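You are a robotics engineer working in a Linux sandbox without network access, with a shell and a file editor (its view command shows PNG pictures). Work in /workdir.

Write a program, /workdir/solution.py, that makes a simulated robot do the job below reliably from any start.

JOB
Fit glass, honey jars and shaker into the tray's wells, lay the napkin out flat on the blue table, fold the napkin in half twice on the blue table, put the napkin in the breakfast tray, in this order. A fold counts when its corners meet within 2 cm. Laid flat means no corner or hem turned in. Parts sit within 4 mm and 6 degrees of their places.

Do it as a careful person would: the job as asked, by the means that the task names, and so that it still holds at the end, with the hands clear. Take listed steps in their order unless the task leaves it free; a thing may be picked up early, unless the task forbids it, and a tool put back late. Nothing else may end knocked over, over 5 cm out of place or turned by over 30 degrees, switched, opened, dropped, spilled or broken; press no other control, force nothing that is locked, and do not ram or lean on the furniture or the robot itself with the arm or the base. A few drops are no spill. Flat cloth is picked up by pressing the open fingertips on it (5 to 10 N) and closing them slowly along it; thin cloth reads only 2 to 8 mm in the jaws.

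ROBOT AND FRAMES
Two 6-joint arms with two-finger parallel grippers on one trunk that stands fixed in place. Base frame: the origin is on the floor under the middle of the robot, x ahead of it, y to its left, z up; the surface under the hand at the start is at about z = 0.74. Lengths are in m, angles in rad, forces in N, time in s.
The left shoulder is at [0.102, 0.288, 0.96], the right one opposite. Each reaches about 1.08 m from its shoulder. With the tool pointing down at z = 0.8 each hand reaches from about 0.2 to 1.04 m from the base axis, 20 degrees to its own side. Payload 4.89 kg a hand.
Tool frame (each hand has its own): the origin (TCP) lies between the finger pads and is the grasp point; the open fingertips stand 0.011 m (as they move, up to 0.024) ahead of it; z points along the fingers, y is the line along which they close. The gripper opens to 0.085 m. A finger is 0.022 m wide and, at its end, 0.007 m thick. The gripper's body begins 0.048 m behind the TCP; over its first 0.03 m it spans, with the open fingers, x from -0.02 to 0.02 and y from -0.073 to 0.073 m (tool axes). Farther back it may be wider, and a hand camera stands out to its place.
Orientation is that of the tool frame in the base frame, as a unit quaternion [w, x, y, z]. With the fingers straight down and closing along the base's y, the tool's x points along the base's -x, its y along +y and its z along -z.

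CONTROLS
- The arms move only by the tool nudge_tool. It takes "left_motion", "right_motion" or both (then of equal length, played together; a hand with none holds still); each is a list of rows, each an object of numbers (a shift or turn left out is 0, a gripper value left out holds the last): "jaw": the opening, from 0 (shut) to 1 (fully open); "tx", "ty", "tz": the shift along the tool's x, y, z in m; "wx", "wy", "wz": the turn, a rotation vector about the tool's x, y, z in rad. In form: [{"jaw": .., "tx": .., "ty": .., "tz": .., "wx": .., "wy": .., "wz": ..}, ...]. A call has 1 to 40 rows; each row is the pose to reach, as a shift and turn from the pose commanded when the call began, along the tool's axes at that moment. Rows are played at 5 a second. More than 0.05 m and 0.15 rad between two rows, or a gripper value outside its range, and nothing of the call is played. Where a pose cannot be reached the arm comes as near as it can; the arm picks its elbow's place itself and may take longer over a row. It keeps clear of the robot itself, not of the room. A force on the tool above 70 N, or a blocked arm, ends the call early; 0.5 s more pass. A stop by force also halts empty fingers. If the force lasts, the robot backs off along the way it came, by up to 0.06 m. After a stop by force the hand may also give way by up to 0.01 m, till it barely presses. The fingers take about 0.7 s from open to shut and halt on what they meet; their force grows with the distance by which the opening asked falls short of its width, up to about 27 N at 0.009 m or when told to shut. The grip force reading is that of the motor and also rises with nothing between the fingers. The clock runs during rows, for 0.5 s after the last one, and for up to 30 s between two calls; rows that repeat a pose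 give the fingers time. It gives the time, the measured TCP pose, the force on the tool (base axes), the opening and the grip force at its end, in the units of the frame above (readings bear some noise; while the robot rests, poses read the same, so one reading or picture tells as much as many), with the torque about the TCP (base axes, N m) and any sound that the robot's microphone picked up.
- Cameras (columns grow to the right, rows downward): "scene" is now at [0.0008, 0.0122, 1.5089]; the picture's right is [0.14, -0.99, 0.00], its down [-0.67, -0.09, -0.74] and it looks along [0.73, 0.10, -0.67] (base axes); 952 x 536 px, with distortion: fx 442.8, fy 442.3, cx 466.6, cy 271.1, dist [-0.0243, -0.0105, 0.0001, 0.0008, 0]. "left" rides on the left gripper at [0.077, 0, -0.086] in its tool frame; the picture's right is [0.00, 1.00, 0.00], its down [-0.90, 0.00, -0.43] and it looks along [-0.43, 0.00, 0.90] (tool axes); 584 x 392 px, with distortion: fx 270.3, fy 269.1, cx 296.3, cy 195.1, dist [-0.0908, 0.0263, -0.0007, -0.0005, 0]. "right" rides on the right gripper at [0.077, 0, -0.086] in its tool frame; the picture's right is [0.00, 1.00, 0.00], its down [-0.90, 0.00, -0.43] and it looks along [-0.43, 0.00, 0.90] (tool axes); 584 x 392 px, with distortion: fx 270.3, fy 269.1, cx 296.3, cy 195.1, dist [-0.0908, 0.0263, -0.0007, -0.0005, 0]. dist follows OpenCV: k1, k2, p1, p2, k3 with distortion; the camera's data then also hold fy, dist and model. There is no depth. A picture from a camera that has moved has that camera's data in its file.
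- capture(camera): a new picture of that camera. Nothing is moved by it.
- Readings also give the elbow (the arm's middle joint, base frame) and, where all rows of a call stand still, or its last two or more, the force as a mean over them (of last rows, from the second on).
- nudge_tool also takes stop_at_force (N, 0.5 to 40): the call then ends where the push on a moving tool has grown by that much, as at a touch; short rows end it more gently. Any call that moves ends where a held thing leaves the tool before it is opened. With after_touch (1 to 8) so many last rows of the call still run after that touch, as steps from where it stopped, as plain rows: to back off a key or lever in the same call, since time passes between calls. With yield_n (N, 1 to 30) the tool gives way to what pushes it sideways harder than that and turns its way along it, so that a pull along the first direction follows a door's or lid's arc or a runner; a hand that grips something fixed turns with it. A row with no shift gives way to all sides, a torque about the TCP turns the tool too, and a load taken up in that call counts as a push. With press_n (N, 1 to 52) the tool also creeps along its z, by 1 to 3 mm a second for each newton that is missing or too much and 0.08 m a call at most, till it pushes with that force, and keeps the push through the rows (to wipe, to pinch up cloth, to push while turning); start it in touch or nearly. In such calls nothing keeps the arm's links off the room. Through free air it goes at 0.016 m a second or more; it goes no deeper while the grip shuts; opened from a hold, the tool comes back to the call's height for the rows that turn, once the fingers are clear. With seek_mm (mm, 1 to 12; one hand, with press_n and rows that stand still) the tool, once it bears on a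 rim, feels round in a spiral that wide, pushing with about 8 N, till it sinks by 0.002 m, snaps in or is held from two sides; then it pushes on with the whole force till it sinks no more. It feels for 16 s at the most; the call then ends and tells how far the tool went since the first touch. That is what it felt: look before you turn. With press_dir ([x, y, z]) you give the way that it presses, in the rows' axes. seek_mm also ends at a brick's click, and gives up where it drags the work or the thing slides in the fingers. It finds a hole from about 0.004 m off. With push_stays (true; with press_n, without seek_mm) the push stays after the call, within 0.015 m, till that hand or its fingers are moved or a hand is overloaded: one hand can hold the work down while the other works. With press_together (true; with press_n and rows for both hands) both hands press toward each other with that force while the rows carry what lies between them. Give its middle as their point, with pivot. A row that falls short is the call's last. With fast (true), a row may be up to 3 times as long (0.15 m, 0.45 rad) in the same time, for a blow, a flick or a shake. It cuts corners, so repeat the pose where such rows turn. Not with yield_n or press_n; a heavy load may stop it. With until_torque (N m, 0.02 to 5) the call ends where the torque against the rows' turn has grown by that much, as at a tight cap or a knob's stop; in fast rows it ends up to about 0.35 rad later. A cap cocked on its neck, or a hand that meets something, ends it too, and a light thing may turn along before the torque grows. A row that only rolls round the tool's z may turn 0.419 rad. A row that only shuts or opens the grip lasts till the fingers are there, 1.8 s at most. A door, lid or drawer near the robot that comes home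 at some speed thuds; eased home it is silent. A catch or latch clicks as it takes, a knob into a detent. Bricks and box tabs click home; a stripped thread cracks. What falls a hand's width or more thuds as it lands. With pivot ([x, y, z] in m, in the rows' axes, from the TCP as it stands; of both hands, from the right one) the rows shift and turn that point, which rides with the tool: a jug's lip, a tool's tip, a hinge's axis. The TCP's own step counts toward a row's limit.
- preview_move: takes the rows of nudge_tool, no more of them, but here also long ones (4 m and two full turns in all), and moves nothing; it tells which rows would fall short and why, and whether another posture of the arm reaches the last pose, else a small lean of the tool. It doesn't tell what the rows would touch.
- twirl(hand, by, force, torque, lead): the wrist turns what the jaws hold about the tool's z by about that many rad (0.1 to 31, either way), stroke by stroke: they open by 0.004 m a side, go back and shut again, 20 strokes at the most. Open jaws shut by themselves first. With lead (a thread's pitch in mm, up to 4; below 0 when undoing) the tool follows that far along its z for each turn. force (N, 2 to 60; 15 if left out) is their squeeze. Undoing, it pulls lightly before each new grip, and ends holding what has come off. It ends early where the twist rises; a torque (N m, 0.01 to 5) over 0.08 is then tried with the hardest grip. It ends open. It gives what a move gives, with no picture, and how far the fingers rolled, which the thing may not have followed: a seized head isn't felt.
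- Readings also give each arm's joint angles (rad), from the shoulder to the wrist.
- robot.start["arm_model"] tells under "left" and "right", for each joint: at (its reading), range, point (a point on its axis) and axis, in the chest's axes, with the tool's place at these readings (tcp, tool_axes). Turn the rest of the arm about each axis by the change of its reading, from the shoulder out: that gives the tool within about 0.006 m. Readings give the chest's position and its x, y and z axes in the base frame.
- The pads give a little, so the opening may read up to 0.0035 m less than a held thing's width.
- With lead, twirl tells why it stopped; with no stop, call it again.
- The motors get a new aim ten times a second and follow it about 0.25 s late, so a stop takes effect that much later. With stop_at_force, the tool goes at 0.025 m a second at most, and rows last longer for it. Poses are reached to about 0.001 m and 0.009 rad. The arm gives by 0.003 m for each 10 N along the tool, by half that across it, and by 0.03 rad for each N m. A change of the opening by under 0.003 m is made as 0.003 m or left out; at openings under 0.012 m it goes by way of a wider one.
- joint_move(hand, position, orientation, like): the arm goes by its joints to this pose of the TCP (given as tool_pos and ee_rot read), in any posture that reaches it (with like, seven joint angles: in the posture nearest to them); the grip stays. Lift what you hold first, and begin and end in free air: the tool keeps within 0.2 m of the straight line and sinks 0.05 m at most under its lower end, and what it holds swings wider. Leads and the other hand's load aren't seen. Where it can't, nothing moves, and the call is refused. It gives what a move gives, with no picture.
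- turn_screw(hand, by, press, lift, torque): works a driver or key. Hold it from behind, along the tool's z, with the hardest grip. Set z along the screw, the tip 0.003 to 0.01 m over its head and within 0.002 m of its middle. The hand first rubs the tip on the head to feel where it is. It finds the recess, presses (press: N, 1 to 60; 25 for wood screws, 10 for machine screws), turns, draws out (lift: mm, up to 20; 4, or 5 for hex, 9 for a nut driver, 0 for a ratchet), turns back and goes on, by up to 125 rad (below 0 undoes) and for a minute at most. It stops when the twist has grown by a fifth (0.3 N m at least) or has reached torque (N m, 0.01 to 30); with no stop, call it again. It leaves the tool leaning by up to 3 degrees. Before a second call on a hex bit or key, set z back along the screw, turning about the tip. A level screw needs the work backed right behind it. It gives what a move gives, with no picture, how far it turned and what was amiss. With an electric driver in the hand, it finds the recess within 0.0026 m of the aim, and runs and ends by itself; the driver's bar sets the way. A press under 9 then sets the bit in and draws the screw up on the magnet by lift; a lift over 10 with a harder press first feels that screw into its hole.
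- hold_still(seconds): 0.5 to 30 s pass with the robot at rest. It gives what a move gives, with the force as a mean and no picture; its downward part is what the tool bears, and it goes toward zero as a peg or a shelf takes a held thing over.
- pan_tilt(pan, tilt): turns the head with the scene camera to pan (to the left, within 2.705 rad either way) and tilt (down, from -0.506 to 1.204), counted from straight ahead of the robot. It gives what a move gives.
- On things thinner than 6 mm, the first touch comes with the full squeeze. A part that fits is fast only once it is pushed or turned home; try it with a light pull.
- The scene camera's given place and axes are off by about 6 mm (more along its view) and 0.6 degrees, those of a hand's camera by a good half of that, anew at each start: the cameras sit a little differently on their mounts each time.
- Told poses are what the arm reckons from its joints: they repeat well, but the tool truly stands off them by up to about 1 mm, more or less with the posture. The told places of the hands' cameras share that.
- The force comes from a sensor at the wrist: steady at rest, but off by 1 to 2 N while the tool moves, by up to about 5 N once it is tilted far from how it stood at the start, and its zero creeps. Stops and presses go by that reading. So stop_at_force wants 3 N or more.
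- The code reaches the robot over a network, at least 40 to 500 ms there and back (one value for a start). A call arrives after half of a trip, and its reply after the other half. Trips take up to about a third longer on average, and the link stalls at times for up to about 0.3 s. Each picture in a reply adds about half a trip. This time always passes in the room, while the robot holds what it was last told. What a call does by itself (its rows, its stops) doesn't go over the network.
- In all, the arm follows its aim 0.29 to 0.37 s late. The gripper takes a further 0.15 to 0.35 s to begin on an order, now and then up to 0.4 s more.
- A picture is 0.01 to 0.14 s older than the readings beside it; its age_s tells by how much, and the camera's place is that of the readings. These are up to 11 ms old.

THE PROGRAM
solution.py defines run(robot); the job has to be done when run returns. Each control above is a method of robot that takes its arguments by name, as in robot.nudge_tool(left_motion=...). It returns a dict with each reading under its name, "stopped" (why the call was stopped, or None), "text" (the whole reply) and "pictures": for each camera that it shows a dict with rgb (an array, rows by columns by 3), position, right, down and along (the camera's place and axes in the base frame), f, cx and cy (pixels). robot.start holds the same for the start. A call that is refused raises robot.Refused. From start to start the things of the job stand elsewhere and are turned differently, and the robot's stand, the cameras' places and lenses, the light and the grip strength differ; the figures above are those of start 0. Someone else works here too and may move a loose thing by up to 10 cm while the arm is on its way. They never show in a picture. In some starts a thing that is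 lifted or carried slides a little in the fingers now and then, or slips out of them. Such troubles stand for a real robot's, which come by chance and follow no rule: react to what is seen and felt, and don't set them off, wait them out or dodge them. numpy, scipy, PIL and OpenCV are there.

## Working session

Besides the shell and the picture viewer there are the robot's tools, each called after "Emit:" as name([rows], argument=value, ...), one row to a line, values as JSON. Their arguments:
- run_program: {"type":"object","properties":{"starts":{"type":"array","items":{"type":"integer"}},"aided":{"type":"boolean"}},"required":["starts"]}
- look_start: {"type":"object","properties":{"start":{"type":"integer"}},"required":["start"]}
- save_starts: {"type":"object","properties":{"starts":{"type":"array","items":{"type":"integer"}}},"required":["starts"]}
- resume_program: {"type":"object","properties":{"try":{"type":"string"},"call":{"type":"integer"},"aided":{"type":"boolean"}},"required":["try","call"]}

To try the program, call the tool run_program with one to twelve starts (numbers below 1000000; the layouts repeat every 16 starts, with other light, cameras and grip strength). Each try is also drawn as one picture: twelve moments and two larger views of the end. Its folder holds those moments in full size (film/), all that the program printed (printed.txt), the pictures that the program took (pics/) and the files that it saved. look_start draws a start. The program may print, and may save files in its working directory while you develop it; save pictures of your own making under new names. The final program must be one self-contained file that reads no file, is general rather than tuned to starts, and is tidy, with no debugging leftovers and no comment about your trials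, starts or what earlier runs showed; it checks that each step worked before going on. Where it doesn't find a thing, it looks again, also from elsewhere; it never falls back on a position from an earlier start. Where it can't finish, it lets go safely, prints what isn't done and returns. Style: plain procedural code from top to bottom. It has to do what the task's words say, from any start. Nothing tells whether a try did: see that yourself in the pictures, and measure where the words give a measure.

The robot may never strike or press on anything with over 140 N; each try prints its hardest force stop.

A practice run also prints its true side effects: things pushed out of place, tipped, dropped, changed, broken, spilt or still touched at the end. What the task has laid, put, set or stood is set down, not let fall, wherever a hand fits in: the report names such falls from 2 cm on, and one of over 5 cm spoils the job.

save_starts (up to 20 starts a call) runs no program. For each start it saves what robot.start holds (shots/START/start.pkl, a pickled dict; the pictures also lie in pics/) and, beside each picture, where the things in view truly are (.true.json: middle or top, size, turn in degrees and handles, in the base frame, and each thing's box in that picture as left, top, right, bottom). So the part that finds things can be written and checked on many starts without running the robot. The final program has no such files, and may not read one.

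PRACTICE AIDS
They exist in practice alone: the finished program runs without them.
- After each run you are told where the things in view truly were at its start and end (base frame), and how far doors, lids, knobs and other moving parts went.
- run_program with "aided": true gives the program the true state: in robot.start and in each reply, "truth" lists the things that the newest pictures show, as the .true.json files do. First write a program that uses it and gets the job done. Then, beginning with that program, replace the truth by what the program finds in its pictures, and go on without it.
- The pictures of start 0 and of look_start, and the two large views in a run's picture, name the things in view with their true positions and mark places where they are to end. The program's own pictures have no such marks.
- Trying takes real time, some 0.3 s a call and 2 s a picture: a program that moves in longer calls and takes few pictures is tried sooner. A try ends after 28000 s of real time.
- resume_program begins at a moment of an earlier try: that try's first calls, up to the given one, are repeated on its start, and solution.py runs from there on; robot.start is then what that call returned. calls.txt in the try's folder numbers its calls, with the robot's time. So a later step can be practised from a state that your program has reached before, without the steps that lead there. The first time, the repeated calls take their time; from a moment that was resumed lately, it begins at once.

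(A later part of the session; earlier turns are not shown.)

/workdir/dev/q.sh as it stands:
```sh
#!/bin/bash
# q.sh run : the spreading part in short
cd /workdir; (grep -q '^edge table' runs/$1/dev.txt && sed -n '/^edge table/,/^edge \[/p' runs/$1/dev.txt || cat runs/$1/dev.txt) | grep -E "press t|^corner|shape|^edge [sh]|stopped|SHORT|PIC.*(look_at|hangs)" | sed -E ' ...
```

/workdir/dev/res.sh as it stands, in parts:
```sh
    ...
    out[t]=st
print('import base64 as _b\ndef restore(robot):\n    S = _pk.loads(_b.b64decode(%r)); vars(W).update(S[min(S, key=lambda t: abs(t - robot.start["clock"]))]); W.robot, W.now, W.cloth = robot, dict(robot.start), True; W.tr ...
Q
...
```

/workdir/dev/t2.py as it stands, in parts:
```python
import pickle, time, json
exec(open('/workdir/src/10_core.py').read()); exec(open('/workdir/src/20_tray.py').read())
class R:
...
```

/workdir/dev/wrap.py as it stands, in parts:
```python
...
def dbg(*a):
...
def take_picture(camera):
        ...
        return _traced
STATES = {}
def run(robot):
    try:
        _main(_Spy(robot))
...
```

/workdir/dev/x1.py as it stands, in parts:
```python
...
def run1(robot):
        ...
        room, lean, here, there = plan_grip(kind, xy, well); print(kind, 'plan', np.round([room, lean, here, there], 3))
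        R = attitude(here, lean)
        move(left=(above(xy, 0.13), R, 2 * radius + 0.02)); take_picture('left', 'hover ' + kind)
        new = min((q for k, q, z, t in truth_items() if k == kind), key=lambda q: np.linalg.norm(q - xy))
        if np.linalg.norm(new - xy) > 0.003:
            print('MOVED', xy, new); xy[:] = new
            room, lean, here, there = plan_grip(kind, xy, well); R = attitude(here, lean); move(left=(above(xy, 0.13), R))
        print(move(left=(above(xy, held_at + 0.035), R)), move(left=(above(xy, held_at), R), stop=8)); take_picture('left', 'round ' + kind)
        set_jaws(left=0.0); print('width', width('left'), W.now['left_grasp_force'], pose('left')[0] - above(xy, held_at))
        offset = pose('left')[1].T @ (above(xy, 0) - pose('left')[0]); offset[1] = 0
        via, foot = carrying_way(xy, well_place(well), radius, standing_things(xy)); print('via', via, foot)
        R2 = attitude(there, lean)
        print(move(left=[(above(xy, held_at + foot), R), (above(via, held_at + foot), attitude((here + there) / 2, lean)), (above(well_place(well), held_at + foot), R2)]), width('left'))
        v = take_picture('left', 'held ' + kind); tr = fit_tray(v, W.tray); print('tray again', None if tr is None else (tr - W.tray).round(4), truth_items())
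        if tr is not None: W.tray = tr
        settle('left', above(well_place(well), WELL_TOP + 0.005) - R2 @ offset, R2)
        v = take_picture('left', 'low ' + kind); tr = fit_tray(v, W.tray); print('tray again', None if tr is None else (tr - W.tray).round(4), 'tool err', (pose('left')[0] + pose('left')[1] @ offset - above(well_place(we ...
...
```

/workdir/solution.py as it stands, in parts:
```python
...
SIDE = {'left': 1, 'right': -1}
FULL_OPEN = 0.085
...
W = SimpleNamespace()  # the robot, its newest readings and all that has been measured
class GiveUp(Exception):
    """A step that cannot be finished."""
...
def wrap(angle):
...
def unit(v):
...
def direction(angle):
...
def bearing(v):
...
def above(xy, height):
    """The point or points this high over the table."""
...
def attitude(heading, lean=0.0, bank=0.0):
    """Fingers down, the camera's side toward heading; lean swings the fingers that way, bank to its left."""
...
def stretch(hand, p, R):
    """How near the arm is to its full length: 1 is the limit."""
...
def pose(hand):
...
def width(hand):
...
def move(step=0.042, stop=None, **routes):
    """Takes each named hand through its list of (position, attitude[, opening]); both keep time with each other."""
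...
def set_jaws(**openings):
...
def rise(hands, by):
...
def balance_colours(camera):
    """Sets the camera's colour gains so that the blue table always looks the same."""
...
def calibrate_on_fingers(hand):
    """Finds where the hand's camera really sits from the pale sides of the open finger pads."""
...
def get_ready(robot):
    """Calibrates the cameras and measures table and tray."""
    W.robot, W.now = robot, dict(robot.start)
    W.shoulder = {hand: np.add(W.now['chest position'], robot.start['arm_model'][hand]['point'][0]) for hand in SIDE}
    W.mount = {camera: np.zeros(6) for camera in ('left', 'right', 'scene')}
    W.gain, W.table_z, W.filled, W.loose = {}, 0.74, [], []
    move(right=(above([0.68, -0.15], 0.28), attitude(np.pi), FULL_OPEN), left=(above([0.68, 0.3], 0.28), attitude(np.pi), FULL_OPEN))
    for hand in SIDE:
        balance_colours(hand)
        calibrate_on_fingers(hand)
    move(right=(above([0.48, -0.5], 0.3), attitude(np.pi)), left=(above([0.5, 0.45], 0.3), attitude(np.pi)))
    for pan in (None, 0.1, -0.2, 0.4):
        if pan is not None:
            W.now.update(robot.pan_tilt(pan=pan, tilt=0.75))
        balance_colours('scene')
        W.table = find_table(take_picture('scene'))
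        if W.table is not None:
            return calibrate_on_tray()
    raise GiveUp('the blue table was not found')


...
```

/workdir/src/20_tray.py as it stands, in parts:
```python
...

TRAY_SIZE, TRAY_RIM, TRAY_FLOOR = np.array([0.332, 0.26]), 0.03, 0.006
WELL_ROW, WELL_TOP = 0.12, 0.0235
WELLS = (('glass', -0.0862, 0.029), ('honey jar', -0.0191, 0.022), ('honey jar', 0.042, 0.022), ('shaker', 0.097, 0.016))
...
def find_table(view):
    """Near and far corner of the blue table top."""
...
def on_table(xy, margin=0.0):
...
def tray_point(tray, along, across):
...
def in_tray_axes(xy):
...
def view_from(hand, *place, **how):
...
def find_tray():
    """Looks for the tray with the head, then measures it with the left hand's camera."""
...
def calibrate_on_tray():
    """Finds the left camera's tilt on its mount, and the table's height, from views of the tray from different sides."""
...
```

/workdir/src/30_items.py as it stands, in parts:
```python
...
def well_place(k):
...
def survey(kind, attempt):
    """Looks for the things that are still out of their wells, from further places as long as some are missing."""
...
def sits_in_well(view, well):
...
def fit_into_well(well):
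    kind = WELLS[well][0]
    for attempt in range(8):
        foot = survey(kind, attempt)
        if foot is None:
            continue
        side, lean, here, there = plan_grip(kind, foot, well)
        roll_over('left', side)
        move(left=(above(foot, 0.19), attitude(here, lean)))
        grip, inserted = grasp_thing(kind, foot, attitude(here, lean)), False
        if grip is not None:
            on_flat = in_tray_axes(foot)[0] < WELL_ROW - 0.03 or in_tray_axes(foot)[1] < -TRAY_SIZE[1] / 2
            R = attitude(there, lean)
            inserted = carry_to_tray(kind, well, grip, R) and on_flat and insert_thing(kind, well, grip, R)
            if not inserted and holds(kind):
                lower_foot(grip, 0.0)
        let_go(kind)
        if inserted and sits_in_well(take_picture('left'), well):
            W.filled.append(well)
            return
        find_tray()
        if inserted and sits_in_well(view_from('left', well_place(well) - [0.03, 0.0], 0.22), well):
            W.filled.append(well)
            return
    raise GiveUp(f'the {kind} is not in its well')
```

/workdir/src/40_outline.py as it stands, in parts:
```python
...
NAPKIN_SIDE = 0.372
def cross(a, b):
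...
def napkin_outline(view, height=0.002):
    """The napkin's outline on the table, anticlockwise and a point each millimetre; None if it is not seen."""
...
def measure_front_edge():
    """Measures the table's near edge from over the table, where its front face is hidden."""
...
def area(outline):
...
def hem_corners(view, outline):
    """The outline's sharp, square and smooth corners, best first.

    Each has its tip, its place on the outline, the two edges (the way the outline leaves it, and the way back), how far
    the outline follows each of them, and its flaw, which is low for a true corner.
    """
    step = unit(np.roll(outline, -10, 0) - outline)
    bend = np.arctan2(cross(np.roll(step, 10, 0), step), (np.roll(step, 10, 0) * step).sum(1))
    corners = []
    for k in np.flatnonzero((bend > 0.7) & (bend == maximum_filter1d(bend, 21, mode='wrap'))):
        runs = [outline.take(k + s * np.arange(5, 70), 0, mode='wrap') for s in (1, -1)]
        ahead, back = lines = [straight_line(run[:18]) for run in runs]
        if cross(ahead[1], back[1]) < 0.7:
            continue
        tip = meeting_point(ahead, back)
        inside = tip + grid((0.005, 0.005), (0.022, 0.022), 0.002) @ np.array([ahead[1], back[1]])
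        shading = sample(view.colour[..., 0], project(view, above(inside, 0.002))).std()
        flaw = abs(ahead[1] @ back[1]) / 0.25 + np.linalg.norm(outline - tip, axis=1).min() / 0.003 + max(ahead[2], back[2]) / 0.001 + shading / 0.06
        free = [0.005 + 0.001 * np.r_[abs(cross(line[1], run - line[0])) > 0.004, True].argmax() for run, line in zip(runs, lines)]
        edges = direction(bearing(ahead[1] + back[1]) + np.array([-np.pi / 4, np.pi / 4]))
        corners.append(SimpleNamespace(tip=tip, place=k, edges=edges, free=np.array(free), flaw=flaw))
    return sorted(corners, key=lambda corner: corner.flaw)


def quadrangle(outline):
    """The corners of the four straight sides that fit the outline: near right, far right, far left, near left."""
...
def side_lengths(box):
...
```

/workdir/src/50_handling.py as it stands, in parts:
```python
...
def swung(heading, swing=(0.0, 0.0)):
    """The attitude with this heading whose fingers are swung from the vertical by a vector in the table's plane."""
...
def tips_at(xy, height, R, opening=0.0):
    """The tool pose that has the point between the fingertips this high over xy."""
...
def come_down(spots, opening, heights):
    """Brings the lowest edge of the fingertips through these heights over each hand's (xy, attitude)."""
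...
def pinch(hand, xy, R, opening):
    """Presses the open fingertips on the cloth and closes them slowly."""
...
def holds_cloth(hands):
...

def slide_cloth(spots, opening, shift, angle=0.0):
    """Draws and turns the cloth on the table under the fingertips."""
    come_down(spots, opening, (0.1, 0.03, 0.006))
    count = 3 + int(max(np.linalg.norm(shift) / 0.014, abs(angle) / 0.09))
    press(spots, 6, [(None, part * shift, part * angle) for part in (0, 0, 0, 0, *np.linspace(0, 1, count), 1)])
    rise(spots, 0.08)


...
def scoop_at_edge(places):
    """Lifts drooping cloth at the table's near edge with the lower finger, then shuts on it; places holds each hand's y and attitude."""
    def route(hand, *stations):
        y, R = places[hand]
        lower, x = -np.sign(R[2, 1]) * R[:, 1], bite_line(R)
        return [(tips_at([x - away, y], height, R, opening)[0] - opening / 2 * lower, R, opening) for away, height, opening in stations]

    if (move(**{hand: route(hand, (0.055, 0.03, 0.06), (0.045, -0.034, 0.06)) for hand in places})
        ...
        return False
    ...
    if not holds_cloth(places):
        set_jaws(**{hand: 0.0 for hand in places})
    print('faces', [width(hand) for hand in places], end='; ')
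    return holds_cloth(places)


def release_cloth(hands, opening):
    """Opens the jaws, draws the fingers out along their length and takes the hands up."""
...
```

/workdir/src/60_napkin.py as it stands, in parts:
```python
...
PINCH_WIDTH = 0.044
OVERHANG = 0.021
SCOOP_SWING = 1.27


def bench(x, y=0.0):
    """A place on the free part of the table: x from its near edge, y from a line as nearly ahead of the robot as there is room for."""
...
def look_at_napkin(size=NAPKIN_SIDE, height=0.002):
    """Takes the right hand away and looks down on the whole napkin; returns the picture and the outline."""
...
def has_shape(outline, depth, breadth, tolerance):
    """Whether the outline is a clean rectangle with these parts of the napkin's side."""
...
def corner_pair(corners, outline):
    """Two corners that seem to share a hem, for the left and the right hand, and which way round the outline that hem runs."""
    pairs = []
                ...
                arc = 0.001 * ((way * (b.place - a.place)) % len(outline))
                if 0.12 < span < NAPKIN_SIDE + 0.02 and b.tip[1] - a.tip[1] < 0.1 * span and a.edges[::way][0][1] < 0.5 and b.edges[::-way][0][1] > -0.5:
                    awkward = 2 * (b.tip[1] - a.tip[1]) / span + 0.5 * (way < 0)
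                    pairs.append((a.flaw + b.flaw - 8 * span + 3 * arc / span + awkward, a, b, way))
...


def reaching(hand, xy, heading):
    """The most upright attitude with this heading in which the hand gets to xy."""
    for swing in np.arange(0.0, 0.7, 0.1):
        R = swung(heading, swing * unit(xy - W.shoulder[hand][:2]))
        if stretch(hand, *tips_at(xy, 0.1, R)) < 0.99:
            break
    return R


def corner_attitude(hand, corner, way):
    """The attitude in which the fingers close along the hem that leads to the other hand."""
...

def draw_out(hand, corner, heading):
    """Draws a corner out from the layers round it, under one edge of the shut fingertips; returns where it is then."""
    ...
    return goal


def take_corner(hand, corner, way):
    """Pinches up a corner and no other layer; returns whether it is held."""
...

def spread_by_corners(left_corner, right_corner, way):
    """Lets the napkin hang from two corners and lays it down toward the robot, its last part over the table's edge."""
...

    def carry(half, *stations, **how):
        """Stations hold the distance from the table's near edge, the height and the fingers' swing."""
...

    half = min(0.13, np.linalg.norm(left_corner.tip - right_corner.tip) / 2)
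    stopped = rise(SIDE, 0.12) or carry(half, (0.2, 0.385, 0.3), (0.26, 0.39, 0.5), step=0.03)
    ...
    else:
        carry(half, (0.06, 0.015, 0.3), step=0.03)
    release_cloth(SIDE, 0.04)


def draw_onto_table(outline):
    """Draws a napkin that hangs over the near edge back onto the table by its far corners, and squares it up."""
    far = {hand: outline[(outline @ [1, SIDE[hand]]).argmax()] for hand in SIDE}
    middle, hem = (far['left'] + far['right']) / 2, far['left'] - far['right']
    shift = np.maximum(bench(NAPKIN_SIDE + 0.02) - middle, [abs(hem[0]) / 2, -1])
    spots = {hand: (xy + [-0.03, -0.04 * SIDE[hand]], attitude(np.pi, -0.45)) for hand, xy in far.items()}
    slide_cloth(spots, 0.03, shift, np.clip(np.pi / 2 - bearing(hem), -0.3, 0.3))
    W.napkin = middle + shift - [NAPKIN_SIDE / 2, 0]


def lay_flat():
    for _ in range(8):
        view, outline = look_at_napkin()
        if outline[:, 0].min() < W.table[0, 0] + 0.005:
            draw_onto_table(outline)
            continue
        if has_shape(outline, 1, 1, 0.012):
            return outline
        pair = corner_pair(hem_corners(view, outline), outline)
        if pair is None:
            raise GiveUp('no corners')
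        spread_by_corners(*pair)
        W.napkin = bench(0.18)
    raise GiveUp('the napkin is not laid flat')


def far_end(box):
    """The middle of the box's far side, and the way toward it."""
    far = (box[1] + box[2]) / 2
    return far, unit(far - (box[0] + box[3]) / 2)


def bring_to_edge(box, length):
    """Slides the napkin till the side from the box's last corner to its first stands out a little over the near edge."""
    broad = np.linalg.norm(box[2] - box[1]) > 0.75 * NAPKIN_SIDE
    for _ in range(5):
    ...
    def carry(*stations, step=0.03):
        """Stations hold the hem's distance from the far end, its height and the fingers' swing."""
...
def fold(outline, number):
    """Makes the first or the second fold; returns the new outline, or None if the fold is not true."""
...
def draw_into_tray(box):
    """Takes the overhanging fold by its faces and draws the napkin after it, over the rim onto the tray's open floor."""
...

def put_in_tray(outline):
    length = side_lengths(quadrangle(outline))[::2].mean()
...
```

```bash
cd /workdir; cp -r src src_bak_040; python3 - <<'E'
import re
def sub(f,a,b,n=1):
    s=open(f).read(); assert s.count(a)>=1,(f,a); open(f,'w').write(s.replace(a,b) if n==0 else s.replace(a,b,n))
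f='src/20_tray.py'
sub(f,"TRAY_SIZE, TRAY_RIM, TRAY_FLOOR = np.array([0.332, 0.26]), 0.03, 0.006","TRAY_SIZE, TRAY_RIM, TRAY_WALL, TRAY_FLOOR = np.array([0.332, 0.26]), 0.03, 0.008, 0.006")
open(f,'a').write('''

def shift_tray(by):
    """Draws the tray toward the robot, or pushes it back, with the open fingertips against its near wall."""
    way, before = np.sign(by), W.tray[0]
    touch = (TRAY_WALL - TRAY_SIZE[0]) / 2 - way * (TRAY_WALL / 2 + 0.011)

    def station(along, height):
        return (*tips_at(tray_point(W.tray, touch + along, 0.0), height, attitude(np.pi + W.tray[2]), FULL_OPEN), FULL_OPEN)

    if not (move(left=[station(-0.012 * way, 0.16), station(-0.012 * way, 0.05)]) or move(left=station(-0.012 * way, 0.017), stop=6)):
        move(left=station(by, 0.017), step=0.005, stop=25)
        move(left=(pose('left')[0] - [0.008 * way, 0, 0], pose('left')[1]))
    rise(['left'], 0.15)
    find_tray()
    W.tray_drawn += before - W.tray[0]
''')
f='src/30_items.py'
sub(f,'''    for attempt in range(8):
        foot = survey(kind, attempt)
''','''    for attempt in range(8):
        farthest = max(np.linalg.norm(well_place(k) - W.shoulder['left'][:2]) for k in range(well, len(WELLS)))
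        if farthest > 1.02:
            shift_tray(1.005 - farthest)
        foot = survey(kind, attempt)
''')
sub(f,'''        if inserted and sits_in_well(take_picture('left'), well):
            W.filled.append(well)
            return
        find_tray()
        if inserted and sits_in_well(view_from('left', well_place(well) - [0.03, 0.0], 0.22), well):
            W.filled.append(well)
            return
''','''        if not (inserted and sits_in_well(take_picture('left'), well)):
            find_tray()
            if grip is None or not sits_in_well(view_from('left', well_place(well) - [0.03, 0.0], 0.22), well):
                continue
        W.filled.append(well)
        return
''')
f='src/40_outline.py'
s=open(f).read()
s=re.sub(r'def still_there\(.*?\n\n\n','',s,flags=re.S,count=1); open(f,'w').write(s)
sub(f,"        if cross(ahead[1], back[1]) < 0.7:\n","        if cross(ahead[1], back[1]) < 0.7 or not on_table(outline[k], 0.008):\n")
f='src/50_handling.py'
sub(f,'''def slide_cloth(spots, opening, shift, angle=0.0):
    """Draws and turns the cloth on the table under the fingertips."""
    come_down(spots, opening, (0.1, 0.03, 0.006))''','''def slide_cloth(spots, opening, shift, angle=0.0, level=0.0):
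    """Draws and turns the cloth under the fingertips."""
    come_down(spots, opening, level + np.array([0.1, 0.03, 0.006]))''')
sub(f,"    print('faces', [width(hand) for hand in places], end='; ')\n","")
f='src/60_napkin.py'
sub(f,'''    """The most upright attitude with this heading in which the hand gets to xy."""
    for swing in np.arange(0.0, 0.7, 0.1):
        R = swung(heading, swing * unit(xy - W.shoulder[hand][:2]))
        if stretch(hand, *tips_at(xy, 0.1, R)) < 0.99:
            break
    return R
''','''    """The most upright attitude with this heading and level fingertips in which the hand gets to xy."""
    for lean in np.arange(0.0, 0.55, 0.1):
        R = attitude(heading, lean * np.sign(direction(heading) @ (xy - W.shoulder[hand][:2])))
        if stretch(hand, *tips_at(xy, 0.09, R)) < 0.995:
            break
    return R
''')
sub(f,'''                if 0.12 < span < NAPKIN_SIDE + 0.02 and b.tip[1] - a.tip[1] < 0.1 * span and a.edges[::way][0][1] < 0.5 and b.edges[::-way][0][1] > -0.5:
''','''                uncrossed = b.tip[1] - a.tip[1] < 0.1 * span and a.edges[::way][0][1] < 0.5 and b.edges[::-way][0][1] > -0.5
                if 0.12 < span < NAPKIN_SIDE + 0.02 and uncrossed and gets_to('left', a, way) and gets_to('right', b, way):
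''')
sub(f,'''def draw_out(hand''','''def gets_to(hand, corner, way):
    return stretch(hand, *tips_at(corner.tip, 0.03, corner_attitude(hand, corner, way))) < 1


def draw_out(hand''')
s=open(f).read()
a=s.index('def spread_by_corners'); b=s.index('    def carry(half, *stations')
s=s[:a]+'''def take_corners(left_corner, right_corner, way):
    corners = {'left': left_corner, 'right': right_corner}
    move(**{hand: (*tips_at(c.tip + [0, 0.04 * SIDE[hand]], 0.16, corner_attitude(hand, c, way)), FULL_OPEN) for hand, c in corners.items()})
    return all(take_corner(hand, corners[hand], way) for hand in ('right', 'left'))


def take_ends(outline, slant):
    """Pinches up whatever lies at two opposite ends of the heap."""
    across = direction(np.pi / 2 + slant)
    ends = {hand: outline[(side * outline @ across).argmax()] - side * 0.03 * across for hand, side in SIDE.items()}
    spots = {hand: (xy, reaching(hand, xy, np.pi + slant)) for hand, xy in ends.items()}
    come_down(spots, PINCH_WIDTH, (0.16,))
    for hand, spot in spots.items():
        pinch(hand, *spot, PINCH_WIDTH)
    return holds_cloth(SIDE)


def spread():
    """Lets the napkin hang from both hands and lays it down toward the robot, if it hangs open with its last part over the edge."""
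'''+s[b:]
s=s.replace("half = min(0.13, np.linalg.norm(left_corner.tip - right_corner.tip) / 2)","half = min(0.13, np.linalg.norm(pose('left')[0] - pose('right')[0]) / 2 + 0.03)")
s=s.replace('''        carry(half, (0.06, 0.015, 0.3), step=0.03)
    release_cloth(SIDE, 0.04)
''','''        carry(half, (0.06, 0.015, 0.3), step=0.03)
    W.napkin = bench(0.18)
''')
a=s.index('def draw_onto_table'); b=s.index('def far_end')
s=s[:a]+'''def draw_onto_table(outline):
    """Draws a napkin that hangs over the near edge back onto the table, if it lies open by its far corners to square it up."""
    far = {hand: outline[(outline @ [1, SIDE[hand]]).argmax()] for hand in SIDE}
    middle, hem, R = (far['left'] + far['right']) / 2, far['left'] - far['right'], attitude(np.pi, -0.45)
    if hem[1] > 0.26:
        shift = np.maximum(bench(NAPKIN_SIDE + 0.02) - middle, [abs(hem[0]) / 2, -1])
        spots = {hand: (xy + [-0.03, -0.04 * SIDE[hand]], R) for hand, xy in far.items()}
        slide_cloth(spots, 0.03, shift, np.clip(np.pi / 2 - bearing(hem), -0.3, 0.3))
    else:
        tip = outline[outline[:, 0].argmax()]
        shift = np.array([np.clip(bench(0.41)[0] - tip[0], 0.02, 0.14), 0.0])
        slide_cloth({'left' if tip[1] > 0 else 'right': (tip - [0.03, 0], R)}, 0.03, shift)
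    W.napkin = W.napkin + shift * [0.5, 1]


def lay_flat():
    """Spreads the napkin, as often as it takes; returns its outline."""
    taken = True
    for attempt in range(14):
        view, outline = look_at_napkin()
        nearest, farthest = outline[:, 0].min() - W.table[0, 0], outline[:, 0].max() - W.table[0, 0]
        if nearest < 0.005 and farthest < NAPKIN_SIDE + 0.035:
            draw_onto_table(outline)
        elif nearest >= 0.005 and has_shape(outline, 1, 1, 0.012):
            return outline
        else:
            pair = corner_pair(hem_corners(view, outline), outline) if taken or attempt % 2 else None
            taken = take_corners(*pair) if pair else take_ends(outline, 0.4 * np.sin(2.0 * attempt))
            if taken:
                spread()
            release_cloth(SIDE, 0.04)
    raise GiveUp('the napkin could not be spread out')


'''+s[b:]
a=s.index('def put_in_tray')
s=s[:a]+'''def lies_in_tray(outline):
    """Whether the outline keeps to the tray's open floor."""
    along, across = in_tray_axes(outline).T
    dbg('edge tray', along.min(), along.max(), across.min(), across.max(), area(outline))
    return along.min() > -TRAY_SIZE[0] / 2 and along.max() < WELL_ROW - 0.03 and abs(across).max() < TRAY_SIZE[1] / 2 - TRAY_WALL / 2


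def put_in_tray(outline):
    """Returns whether the napkin lies in the tray with its folds kept."""
    for _ in range(4):
        box = quadrangle(outline)
        if abs(in_tray_axes(box.mean(0))[1]) > TRAY_SIZE[1] / 2:
            box = bring_to_edge(box, side_lengths(box)[::2].mean())
            find_tray()
            draw_into_tray(box)
        else:
            shift = tray_point(W.tray, NAPKIN_ROW, 0.0) - box.mean(0)
            slide_cloth({'left': (box.mean(0) + 0.05 * unit(shift), attitude(np.pi))}, 0.04, shift, level=TRAY_FLOOR + 0.004)
        find_tray()
        outline = look_at_napkin(NAPKIN_SIDE / 2, TRAY_FLOOR + 0.006)[1]
        gaps('tray')
        if abs(area(outline) / (NAPKIN_SIDE / 2) ** 2 - 1) > 0.3:
            return False
        if lies_in_tray(outline):
            return True
    raise GiveUp('the napkin could not be laid into the tray')
'''
s=s.replace("-0.038","NAPKIN_ROW").replace("SCOOP_SWING = 1.27\n","SCOOP_SWING = 1.27\nNAPKIN_ROW = -0.038\n")
open(f,'w').write(s)
E
cat > src/90_run.py <<'E'


# ---------------------------------------------------------------- the job

def get_ready():
    """Calibrates the cameras and measures table and tray."""
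    move(right=(above([0.68, -0.15], 0.28), attitude(np.pi), FULL_OPEN), left=(above([0.68, 0.3], 0.28), attitude(np.pi), FULL_OPEN))
    for hand in SIDE:
        balance_colours(hand)
        calibrate_on_fingers(hand)
    move(right=(above([0.48, -0.5], 0.3), attitude(np.pi)), left=(above([0.5, 0.45], 0.3), attitude(np.pi)))
    for pan in (None, 0.1, -0.2, 0.4):
        if pan is not None:
            W.now.update(W.robot.pan_tilt(pan=pan, tilt=0.75))
        balance_colours('scene')
        view = take_picture('scene')
        W.table = find_table(view)
        if W.table is not None:
            W.napkin = W.table.mean(0)
            napkin_outline(view)
            return calibrate_on_tray()
    raise GiveUp('the blue table was not found')


def let_go_safely():
    """Sets down whatever is still held and takes the hands up."""
    holding = [hand for hand in SIDE if W.now[hand + '_grasp_force'] > 8 and width(hand) > 0.0006]
    if holding:
        move(step=0.005, stop=5, **{hand: (above(pose(hand)[0], 0.03), pose(hand)[1]) for hand in holding})
        set_jaws(**{hand: width(hand) + 0.008 for hand in holding})
    move(**{hand: (above(p, max(0.22, p[2] - W.table_z)), R) for hand, (p, R) in zip(SIDE, map(pose, SIDE))})


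def do_the_job():
    """Takes the steps in their order and counts them in W.done."""
    get_ready()
    for well in range(len(WELLS)):
        fit_into_well(well)
    W.done = 1
    print('items', W.calls, end='; '); W.cloth = True
    measure_front_edge()
    for _ in range(3):
        outline = lay_flat()
        print('flat', W.calls, end='; ')
        W.done = 2
        for number in (1, 2):
            outline = None if outline is None else fold(outline, number)
        if outline is not None:
            W.done = 3
            if put_in_tray(outline):
                break
        W.done = 1
    else:
        raise GiveUp('the folds did not come out true')
    if W.tray_drawn > 0.02:
        shift_tray(W.tray_drawn)
    W.done = 4


def run(robot):
    steps = ("fit glass, honey jars and shaker into the tray's wells", 'lay the napkin out flat', 'fold the napkin twice',
             'put the napkin in the tray')
    W.robot, W.now = robot, dict(robot.start)
    W.shoulder = {hand: np.add(W.now['chest position'], robot.start['arm_model'][hand]['point'][0]) for hand in SIDE}
    W.mount = {camera: np.zeros(6) for camera in ('left', 'right', 'scene')}
    W.gain, W.table_z, W.filled, W.loose, W.tray_drawn, W.done = {}, 0.74, [], [], 0.0, 0
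    try:
        do_the_job()
        print('The job is done.')
    except (GiveUp, robot.Refused) as reason:
        print(f'Stopped: {reason}. Not done: {"; ".join(steps[W.done:])}.')
    let_go_safely()
E
python3 - <<'E'
s=open('/workdir/dev/wrap.py').read()
s=s.replace("STATES = {}\n","STATES = {}\n_main = run\n")
open('/workdir/dev/wrap.py','w').write(s)
s=open('/workdir/dev/res.sh').read()
s=s.replace('W.truth=robot.start.get("truth")','W.truth=robot.start.get("truth"); vars(W).setdefault("tray_drawn", 0.0)')
open('/workdir/dev/res.sh','w').write(s)
E
cat > dev/cl.py <<'E'
def truth_napkin():
    return [t for t in W.truth or [] if t['name'] == 'napkin'][0]
def gaps(tag=''):
    try:
        t = truth_napkin(); c = np.array(t['own_corners'])[:, :2]; d = np.linalg.norm(c[:, None] - c, axis=2)
        if tag == 'fold1': print(tag, W.calls, np.round(np.sort(d[np.triu_indices(4, 1)])[:2] * 1000).astype(int).tolist(), end='; ')
        else: print(tag, W.calls, 'gap %.3f' % d.max(), end='; ')
    except IndexError: pass
E
dev/mk.sh dev/cl.py; python3 -m pyflakes solution.py 2>/dev/null | head
```

```text
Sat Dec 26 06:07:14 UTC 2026
```

Emit:
run_program(starts=[16,17,19,20,21,22,23,24], aided=true)

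```text
start 16: the program ran to its end; ended at 438 s after 253 calls; force stops 0; side effects: none; picture: runs/041_start16/film.png
truly, at the start (base frame, m): breakfast tray middle [0.878, 0.423, 0.755], turned -180.0 degrees; juice glass middle [0.939, 0.218, 0.783], turned -108.0 degrees; honey jar middle [0.807, 0.239, 0.77], turned -107.0 degrees; honey jar middle [0.906, 0.116, 0.77], turned -121.0 degrees; salt shaker middle [0.81, 0.12, 0.773], turned -73.0 degrees; napkin middle [0.823, -0.12, 0.759], its own corners [[0.855, -0.084, 0.74], [0.915, -0.179, 0.743], [0.846, -0.227, 0.741], [0.706, -0.003, 0.742]], 25% lying open; blue table top [0.89, 0.1, 0.74], turned 0.0 degrees; breakfast tray top [0.84, 0.423, 0.746], turned -180.0 degrees
truly, at the end (base frame, m): breakfast tray middle [0.878, 0.423, 0.755], turned -180.0 degrees; juice glass middle [1.0, 0.337, 0.789], turned -103.0 degrees; honey jar middle [0.998, 0.403, 0.776], turned -154.0 degrees; honey jar middle [0.998, 0.465, 0.776], turned -144.0 degrees; salt shaker middle [0.998, 0.52, 0.779], turned -56.0 degrees; napkin middle [0.835, 0.422, 0.748], its own corners [[0.748, 0.331, 0.747], [0.742, 0.335, 0.75], [0.744, 0.33, 0.749], [0.748, 0.331, 0.748]], 27% lying open; blue table top [0.89, 0.1, 0.74], turned 0.0 degrees; breakfast tray top [0.84, 0.423, 0.746], turned -180.0 degrees
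truly, parts that move: back right burner knob turns from 0 (shut) to 180 (open) degrees: 0 at the start, 0 to 0 on the way, 0 at the end
items 115; flat 182; fold1 206 [0, 5]; fold2 230 gap 0.009; tray 252 gap 0.007; The job is done.

start 17: the program ran to its end; ended at 405 s after 223 calls; force stops 0; side effects: none; picture: runs/041_start17/film.png
truly, at the start (base frame, m): breakfast tray middle [0.824, 0.42, 0.755], turned -180.0 degrees; juice glass middle [0.888, 0.234, 0.783], turned -92.0 degrees; honey jar middle [0.807, 0.241, 0.77], turned -82.0 degrees; honey jar middle [0.872, 0.114, 0.77], turned -109.0 degrees; salt shaker middle [0.797, 0.173, 0.773], turned -79.0 degrees; napkin middle [0.823, -0.12, 0.759], its own corners [[0.855, -0.084, 0.74], [0.915, -0.179, 0.743], [0.846, -0.227, 0.741], [0.706, -0.003, 0.742]], 25% lying open; blue table top [0.89, 0.1, 0.74], turned 0.0 degrees; breakfast tray top [0.786, 0.42, 0.746], turned -180.0 degrees; burner grate middle [0.684, 0.877, 0.965], turned 0.0 degrees
truly, at the end (base frame, m): breakfast tray middle [0.829, 0.422, 0.755], turned 179.0 degrees; juice glass middle [0.948, 0.331, 0.789], turned -89.0 degrees; honey jar middle [0.948, 0.399, 0.776], turned -102.0 degrees; honey jar middle [0.951, 0.459, 0.776], turned -143.0 degrees; salt shaker middle [0.952, 0.516, 0.779], turned 0.0 degrees; napkin middle [0.788, 0.418, 0.748], its own corners [[0.699, 0.329, 0.747], [0.696, 0.332, 0.749], [0.697, 0.327, 0.749], [0.698, 0.329, 0.748]], 25% lying open; blue table top [0.89, 0.1, 0.74], turned 0.0 degrees; breakfast tray top [0.791, 0.422, 0.746], turned 179.0 degrees
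truly, parts that move: back right burner knob turns from 0 (shut) to 180 (open) degrees: 0 at the start, 0 to 0 on the way, 0 at the end
items 113; flat 152; fold1 176 [3, 5]; fold2 200 gap 0.008; tray 222 gap 0.005; The job is done.

start 19: the program ran to its end; ended at 337 s after 210 calls; force stops 0; side effects: none; picture: runs/041_start19/film.png
truly, at the start (base frame, m): breakfast tray middle [0.87, 0.425, 0.755], turned 179.0 degrees; juice glass middle [0.891, 0.237, 0.783], turned -89.0 degrees; honey jar middle [0.82, 0.222, 0.77], turned -90.0 degrees; honey jar middle [0.905, 0.093, 0.77], turned -81.0 degrees; salt shaker middle [0.785, 0.137, 0.773], turned -116.0 degrees; napkin middle [0.823, -0.12, 0.759], its own corners [[0.855, -0.084, 0.74], [0.915, -0.179, 0.743], [0.846, -0.227, 0.741], [0.706, -0.003, 0.742]], 25% lying open; blue table top [0.89, 0.1, 0.74], turned 0.0 degrees; breakfast tray top [0.832, 0.425, 0.746], turned 179.0 degrees; burner grate middle [0.684, 0.877, 0.965], turned 0.0 degrees
truly, at the end (base frame, m): breakfast tray middle [0.87, 0.425, 0.755], turned 179.0 degrees; juice glass middle [0.99, 0.335, 0.789], turned -84.0 degrees; honey jar middle [0.99, 0.402, 0.776], turned -136.0 degrees; honey jar middle [0.992, 0.463, 0.776], turned -6.0 degrees; salt shaker middle [0.993, 0.519, 0.779], turned -41.0 degrees; napkin middle [0.828, 0.427, 0.748], its own corners [[0.741, 0.338, 0.747], [0.735, 0.339, 0.749], [0.737, 0.334, 0.748], [0.739, 0.338, 0.747]], 26% lying open; blue table top [0.89, 0.1, 0.74], turned 0.0 degrees; breakfast tray top [0.832, 0.425, 0.746], turned 179.0 degrees
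truly, parts that move: back right burner knob turns from 0 (shut) to 180 (open) degrees: 0 at the start, 0 to 0 on the way, 0 at the end
items 105; flat 139; fold1 163 [2, 6]; fold2 187 gap 0.008; tray 209 gap 0.006; The job is done.

start 20: the program ran to its end; ended at 426 s after 238 calls; force stops 0; side effects: none; picture: runs/041_start20/film.png
truly, at the start (base frame, m): breakfast tray middle [0.84, 0.429, 0.755], turned -178.0 degrees; juice glass middle [0.951, 0.233, 0.783], turned -87.0 degrees; honey jar middle [0.777, 0.243, 0.77], turned -84.0 degrees; honey jar middle [0.871, 0.222, 0.77], turned -117.0 degrees; salt shaker middle [0.913, 0.113, 0.773], turned -59.0 degrees; napkin middle [0.823, -0.12, 0.759], its own corners [[0.855, -0.084, 0.74], [0.915, -0.179, 0.743], [0.846, -0.227, 0.741], [0.706, -0.003, 0.742]], 25% lying open; blue table top [0.89, 0.1, 0.74], turned 0.0 degrees; breakfast tray top [0.802, 0.427, 0.746], turned -178.0 degrees
truly, at the end (base frame, m): breakfast tray middle [0.84, 0.429, 0.755], turned -178.0 degrees; juice glass middle [0.964, 0.347, 0.789], turned -82.0 degrees; honey jar middle [0.961, 0.412, 0.776], turned -129.0 degrees; honey jar middle [0.959, 0.475, 0.776], turned -42.0 degrees; salt shaker middle [0.956, 0.53, 0.779], turned 33.0 degrees; napkin middle [0.798, 0.425, 0.748], its own corners [[0.711, 0.332, 0.747], [0.708, 0.336, 0.751], [0.71, 0.331, 0.751], [0.712, 0.332, 0.747]], 25% lying open; blue table top [0.89, 0.1, 0.74], turned 0.0 degrees; breakfast tray top [0.802, 0.427, 0.746], turned -178.0 degrees
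truly, parts that move: back right burner knob turns from 0 (shut) to 180 (open) degrees: 0 at the start, 0 to 0 on the way, 0 at the end
items 133; flat 167; fold1 191 [4, 6]; fold2 215 gap 0.007; tray 237 gap 0.006; The job is done.

start 21: the program ran to its end; ended at 356 s after 213 calls; force stops 0; side effects: none; picture: runs/041_start21/film.png
truly, at the start (base frame, m): breakfast tray middle [0.819, 0.4, 0.755], turned -180.0 degrees; juice glass middle [0.889, 0.223, 0.783], turned -87.0 degrees; honey jar middle [0.788, 0.22, 0.77], turned -112.0 degrees; honey jar middle [0.849, 0.094, 0.77], turned -98.0 degrees; salt shaker middle [0.916, 0.119, 0.773], turned -112.0 degrees; napkin middle [0.823, -0.12, 0.759], its own corners [[0.855, -0.084, 0.74], [0.915, -0.179, 0.743], [0.846, -0.227, 0.741], [0.706, -0.003, 0.742]], 25% lying open; breakfast tray top [0.781, 0.4, 0.746], turned -180.0 degrees
truly, at the end (base frame, m): breakfast tray middle [0.819, 0.4, 0.755], turned -180.0 degrees; juice glass middle [0.939, 0.313, 0.789], turned -82.0 degrees; honey jar middle [0.94, 0.381, 0.776], turned -158.0 degrees; honey jar middle [0.939, 0.441, 0.776], turned -124.0 degrees; salt shaker middle [0.939, 0.498, 0.779], turned -14.0 degrees; napkin middle [0.775, 0.399, 0.749], its own corners [[0.682, 0.314, 0.747], [0.678, 0.316, 0.749], [0.678, 0.31, 0.748], [0.685, 0.312, 0.747]], 26% lying open; blue table top [0.89, 0.1, 0.74], turned 0.0 degrees; breakfast tray top [0.781, 0.4, 0.746], turned -180.0 degrees
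truly, parts that move: back right burner knob turns from 0 (shut) to 180 (open) degrees: 0 at the start, 0 to 0 on the way, 0 at the end
items 108; flat 142; fold1 166 [4, 5]; fold2 190 gap 0.009; tray 212 gap 0.008; The job is done.

start 22: the program ran to its end; ended at 362 s after 210 calls; force stops 0; side effects: none; picture: runs/041_start22/film.png
truly, at the start (base frame, m): breakfast tray middle [0.851, 0.406, 0.755], turned -176.0 degrees; juice glass middle [0.912, 0.211, 0.783], turned -95.0 degrees; honey jar middle [0.79, 0.209, 0.77], turned -72.0 degrees; honey jar middle [0.87, 0.121, 0.77], turned -130.0 degrees; salt shaker middle [0.778, 0.119, 0.773], turned -74.0 degrees; napkin middle [0.823, -0.12, 0.759], its own corners [[0.855, -0.084, 0.74], [0.915, -0.179, 0.743], [0.846, -0.227, 0.741], [0.706, -0.003, 0.742]], 25% lying open; blue table top [0.89, 0.1, 0.74], turned 0.0 degrees; breakfast tray top [0.813, 0.404, 0.746], turned -176.0 degrees
truly, at the end (base frame, m): breakfast tray middle [0.851, 0.406, 0.755], turned -176.0 degrees; juice glass middle [0.978, 0.329, 0.789], turned -89.0 degrees; honey jar middle [0.973, 0.395, 0.776], turned -106.0 degrees; honey jar middle [0.969, 0.455, 0.776], turned -158.0 degrees; salt shaker middle [0.964, 0.512, 0.779], turned 18.0 degrees; napkin middle [0.809, 0.402, 0.749], its own corners [[0.727, 0.303, 0.747], [0.723, 0.309, 0.749], [0.724, 0.307, 0.749], [0.734, 0.303, 0.748]], 26% lying open; blue table top [0.89, 0.1, 0.74], turned 0.0 degrees; breakfast tray top [0.813, 0.404, 0.746], turned -176.0 degrees
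truly, parts that move: back right burner knob turns from 0 (shut) to 180 (open) degrees: 0 at the start, 0 to 0 on the way, 0 at the end
items 105; flat 139; fold1 163 [2, 9]; fold2 187 gap 0.014; tray 209 gap 0.013; The job is done.

start 23: the program ran to its end; ended at 358 s after 217 calls; force stops 0; side effects: none; picture: runs/041_start23/film.png
truly, at the start (base frame, m): breakfast tray middle [0.826, 0.418, 0.755], turned 177.0 degrees; juice glass middle [0.902, 0.219, 0.783], turned -95.0 degrees; honey jar middle [0.783, 0.238, 0.77], turned -75.0 degrees; honey jar middle [0.894, 0.091, 0.77], turned -116.0 degrees; salt shaker middle [0.773, 0.12, 0.773], turned -110.0 degrees; napkin middle [0.823, -0.12, 0.759], its own corners [[0.855, -0.084, 0.74], [0.915, -0.179, 0.743], [0.846, -0.227, 0.741], [0.706, -0.003, 0.742]], 25% lying open; blue table top [0.89, 0.1, 0.74], turned 0.0 degrees; breakfast tray top [0.788, 0.419, 0.746], turned 177.0 degrees
truly, at the end (base frame, m): breakfast tray middle [0.826, 0.425, 0.755], turned 177.0 degrees; juice glass middle [0.943, 0.332, 0.789], turned -89.0 degrees; honey jar middle [0.946, 0.4, 0.776], turned -127.0 degrees; honey jar middle [0.949, 0.461, 0.776], turned -150.0 degrees; salt shaker middle [0.952, 0.517, 0.779], turned -19.0 degrees; napkin middle [0.78, 0.427, 0.748], its own corners [[0.686, 0.344, 0.747], [0.68, 0.35, 0.75], [0.679, 0.344, 0.748], [0.685, 0.344, 0.748]], 26% lying open; blue table top [0.89, 0.1, 0.74], turned 0.0 degrees; breakfast tray top [0.788, 0.427, 0.746], turned 177.0 degrees
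truly, parts that move: back right burner knob turns from 0 (shut) to 180 (open) degrees: 0 at the start, 0 to 0 on the way, 0 at the end
items 112; flat 146; fold1 170 [1, 7]; fold2 194 gap 0.009; tray 216 gap 0.008; The job is done.

start 24: the program ran to its end; ended at 425 s after 207 calls; force stops 0; side effects: none; picture: runs/041_start24/film.png
truly, at the start (base frame, m): breakfast tray middle [0.808, 0.419, 0.755], turned 178.0 degrees; juice glass middle [0.947, 0.23, 0.783], turned -97.0 degrees; honey jar middle [0.844, 0.241, 0.77], turned -93.0 degrees; honey jar middle [0.903, 0.112, 0.77], turned -89.0 degrees; salt shaker middle [0.794, 0.163, 0.773], turned -108.0 degrees; napkin middle [0.823, -0.12, 0.759], its own corners [[0.855, -0.084, 0.74], [0.915, -0.179, 0.743], [0.846, -0.227, 0.741], [0.706, -0.003, 0.742]], 25% lying open; blue table top [0.89, 0.1, 0.74], turned 0.0 degrees; breakfast tray top [0.77, 0.42, 0.746], turned 178.0 degrees
truly, at the end (base frame, m): breakfast tray middle [0.808, 0.419, 0.755], turned 178.0 degrees; juice glass middle [0.926, 0.329, 0.789], turned -92.0 degrees; honey jar middle [0.928, 0.395, 0.776], turned -138.0 degrees; honey jar middle [0.929, 0.456, 0.776], turned -123.0 degrees; salt shaker middle [0.932, 0.512, 0.779], turned -28.0 degrees; napkin middle [0.765, 0.422, 0.749], its own corners [[0.671, 0.339, 0.747], [0.667, 0.34, 0.749], [0.667, 0.337, 0.748], [0.672, 0.338, 0.747]], 26% lying open; blue table top [0.89, 0.1, 0.74], turned 0.0 degrees; breakfast tray top [0.77, 0.42, 0.746], turned 178.0 degrees
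truly, parts that move: back right burner knob turns from 0 (shut) to 180 (open) degrees: 0 at the start, 0 to 0 on the way, 0 at the end
items 102; flat 136; fold1 160 [2, 2]; fold2 184 gap 0.006; tray 206 gap 0.005; The job is done.
```

```bash
cd /workdir; python3 dev/ev.py 041; dev/q.sh 041_start16 40; grep -h "^edge tray" runs/041*/dev.txt; grep -c SHORT runs/041*/dev.txt | tr '\n' ' '; grep -ih "sound\|thud" runs/041*/dev.txt | cut -c1-200 | head
```

```text
041_start16 46:again
041_start17 80:seek 85:again
041_start19 
041_start20 89:again 99:again 109:again
041_start21 36:seek
041_start22 
041_start23 103:seek 108:again
041_start24 
[120] PIC 49 left look_at_napkin  .25 top .797  [[.855,-.084,.74],[.915,-.179,.743],[.846,-.227,.741],[.706,-.003,.742]]
shape [-.1268,-.1681,-.0972,-.2959] mis .0271
 [((4.7),[.71,-.0],[.84,-.22],1),((6.8),[.71,-.0],[.84,-.22],-1),((7.8),[.71,-.0],[.88,-.21],1)]
corner right [.8408,-.2222] [([.845,-.224],[.46,.89],[.029,.066],(1.3)),([.914,-.175],[-.09,1.0],[.027,.04],(4.9))]
[125] 12 press  r .0 
corner right [.8633,-.2812] [([.862,-.281],[.28,.96],[.07,.07],(1.3))]
[130] 15 press  r .0032 
[131] 3 press  r .0442 
corner right [.8618,-.2806] [([.866,-.281],[.41,.91],[.052,.039],(1.2))]
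[136] 12 press  r .0 
corner right [.8865,-.3369] [([.883,-.332],[.37,.93],[.05,.07],(1.1))]
[141] 15 press  r .0019 
corner left [.706,-.0021] []
[147] PIC 55 left look_at_napkin  .42 top .796  [[.855,-.084,.74],[.924,-.173,.744],[.884,-.333,.741],[.628,-.102,.742]]
shape [-.1188,-.0692,-.0481,-.2331] mis .0263
 [((5.2),[.63,-.1],[.88,-.33],1),((7.6),[.63,-.1],[.92,-.21],-1),((7.8),[.63,-.1],[.88,-.33],-1)]
corner right [.8793,-.3267] [([.882,-.332],[.32,.95],[.07,.07],(3.9))]
[152] 15 press  r .0026 
corner left [.628,-.1003] [([.626,-.11],[.37,-.93],[.07,.07],(1.4))]
[156] 15 press  l .0026 
edge span .1415 [.2,-.9,1.9] [-.6,2.6,1.0]
[161] PIC 58 scene hangs_open  .1 top 1.152  [[1.01,.19,.823],[1.039,-.162,.819],[.996,-.153,1.111],[1.001,.149,1.111]]
edge hang 1.0
[167] PIC 59 left look_at_napkin  .72 top .744  [[.863,.192,.742],[.863,-.178,.741],[.606,-.178,.635],[.603,.181,.633]]
[169] 17 press  l .0304 r .0304 
[172] PIC 60 left look_at_napkin  1.0 top .747  [[.973,.188,.742],[.998,-.183,.741],[.623,-.209,.741],[.598,.161,.741]]
[174] 8 press  l .0294 r .0294 
[177] PIC 61 left look_at_napkin  1.0 top .747  [[.977,.187,.742],[1.0,-.185,.741],[.625,-.209,.741],[.601,.161,.741]]
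[179] 8 press  l .0304 r .0304 
[182] PIC 62 left look_at_napkin  1.0 top .746  [[.991,.183,.742],[1.001,-.187,.741],[.628,-.201,.741],[.616,.171,.741]]
shape [-.0027,-.0037,.0012,.0031] mis .0034
edge tray -0.1384 0.0668 -0.0972 0.1025 0.0382
edge tray -0.1356 0.0628 -0.0991 0.0993 0.0376
edge tray -0.136 0.0637 -0.0939 0.1052 0.0381
edge tray -0.1376 0.0662 -0.0977 0.1008 0.0377
edge tray -0.1441 0.0646 -0.1007 0.1038 0.0375
edge tray -0.1377 0.0647 -0.0977 0.1005 0.0382
edge tray -0.1465 0.0648 -0.0971 0.1037 0.0382
edge tray -0.1418 0.068 -0.0979 0.1065 0.0377
runs/041_start16/dev.txt:0 runs/041_start17/dev.txt:0 runs/041_start19/dev.txt:0 runs/041_start20/dev.txt:0 runs/041_start21/dev.txt:0 runs/041_start22/dev.txt:0 runs/041_start23/dev.txt:0 runs/041_start24/dev.txt:0 
```

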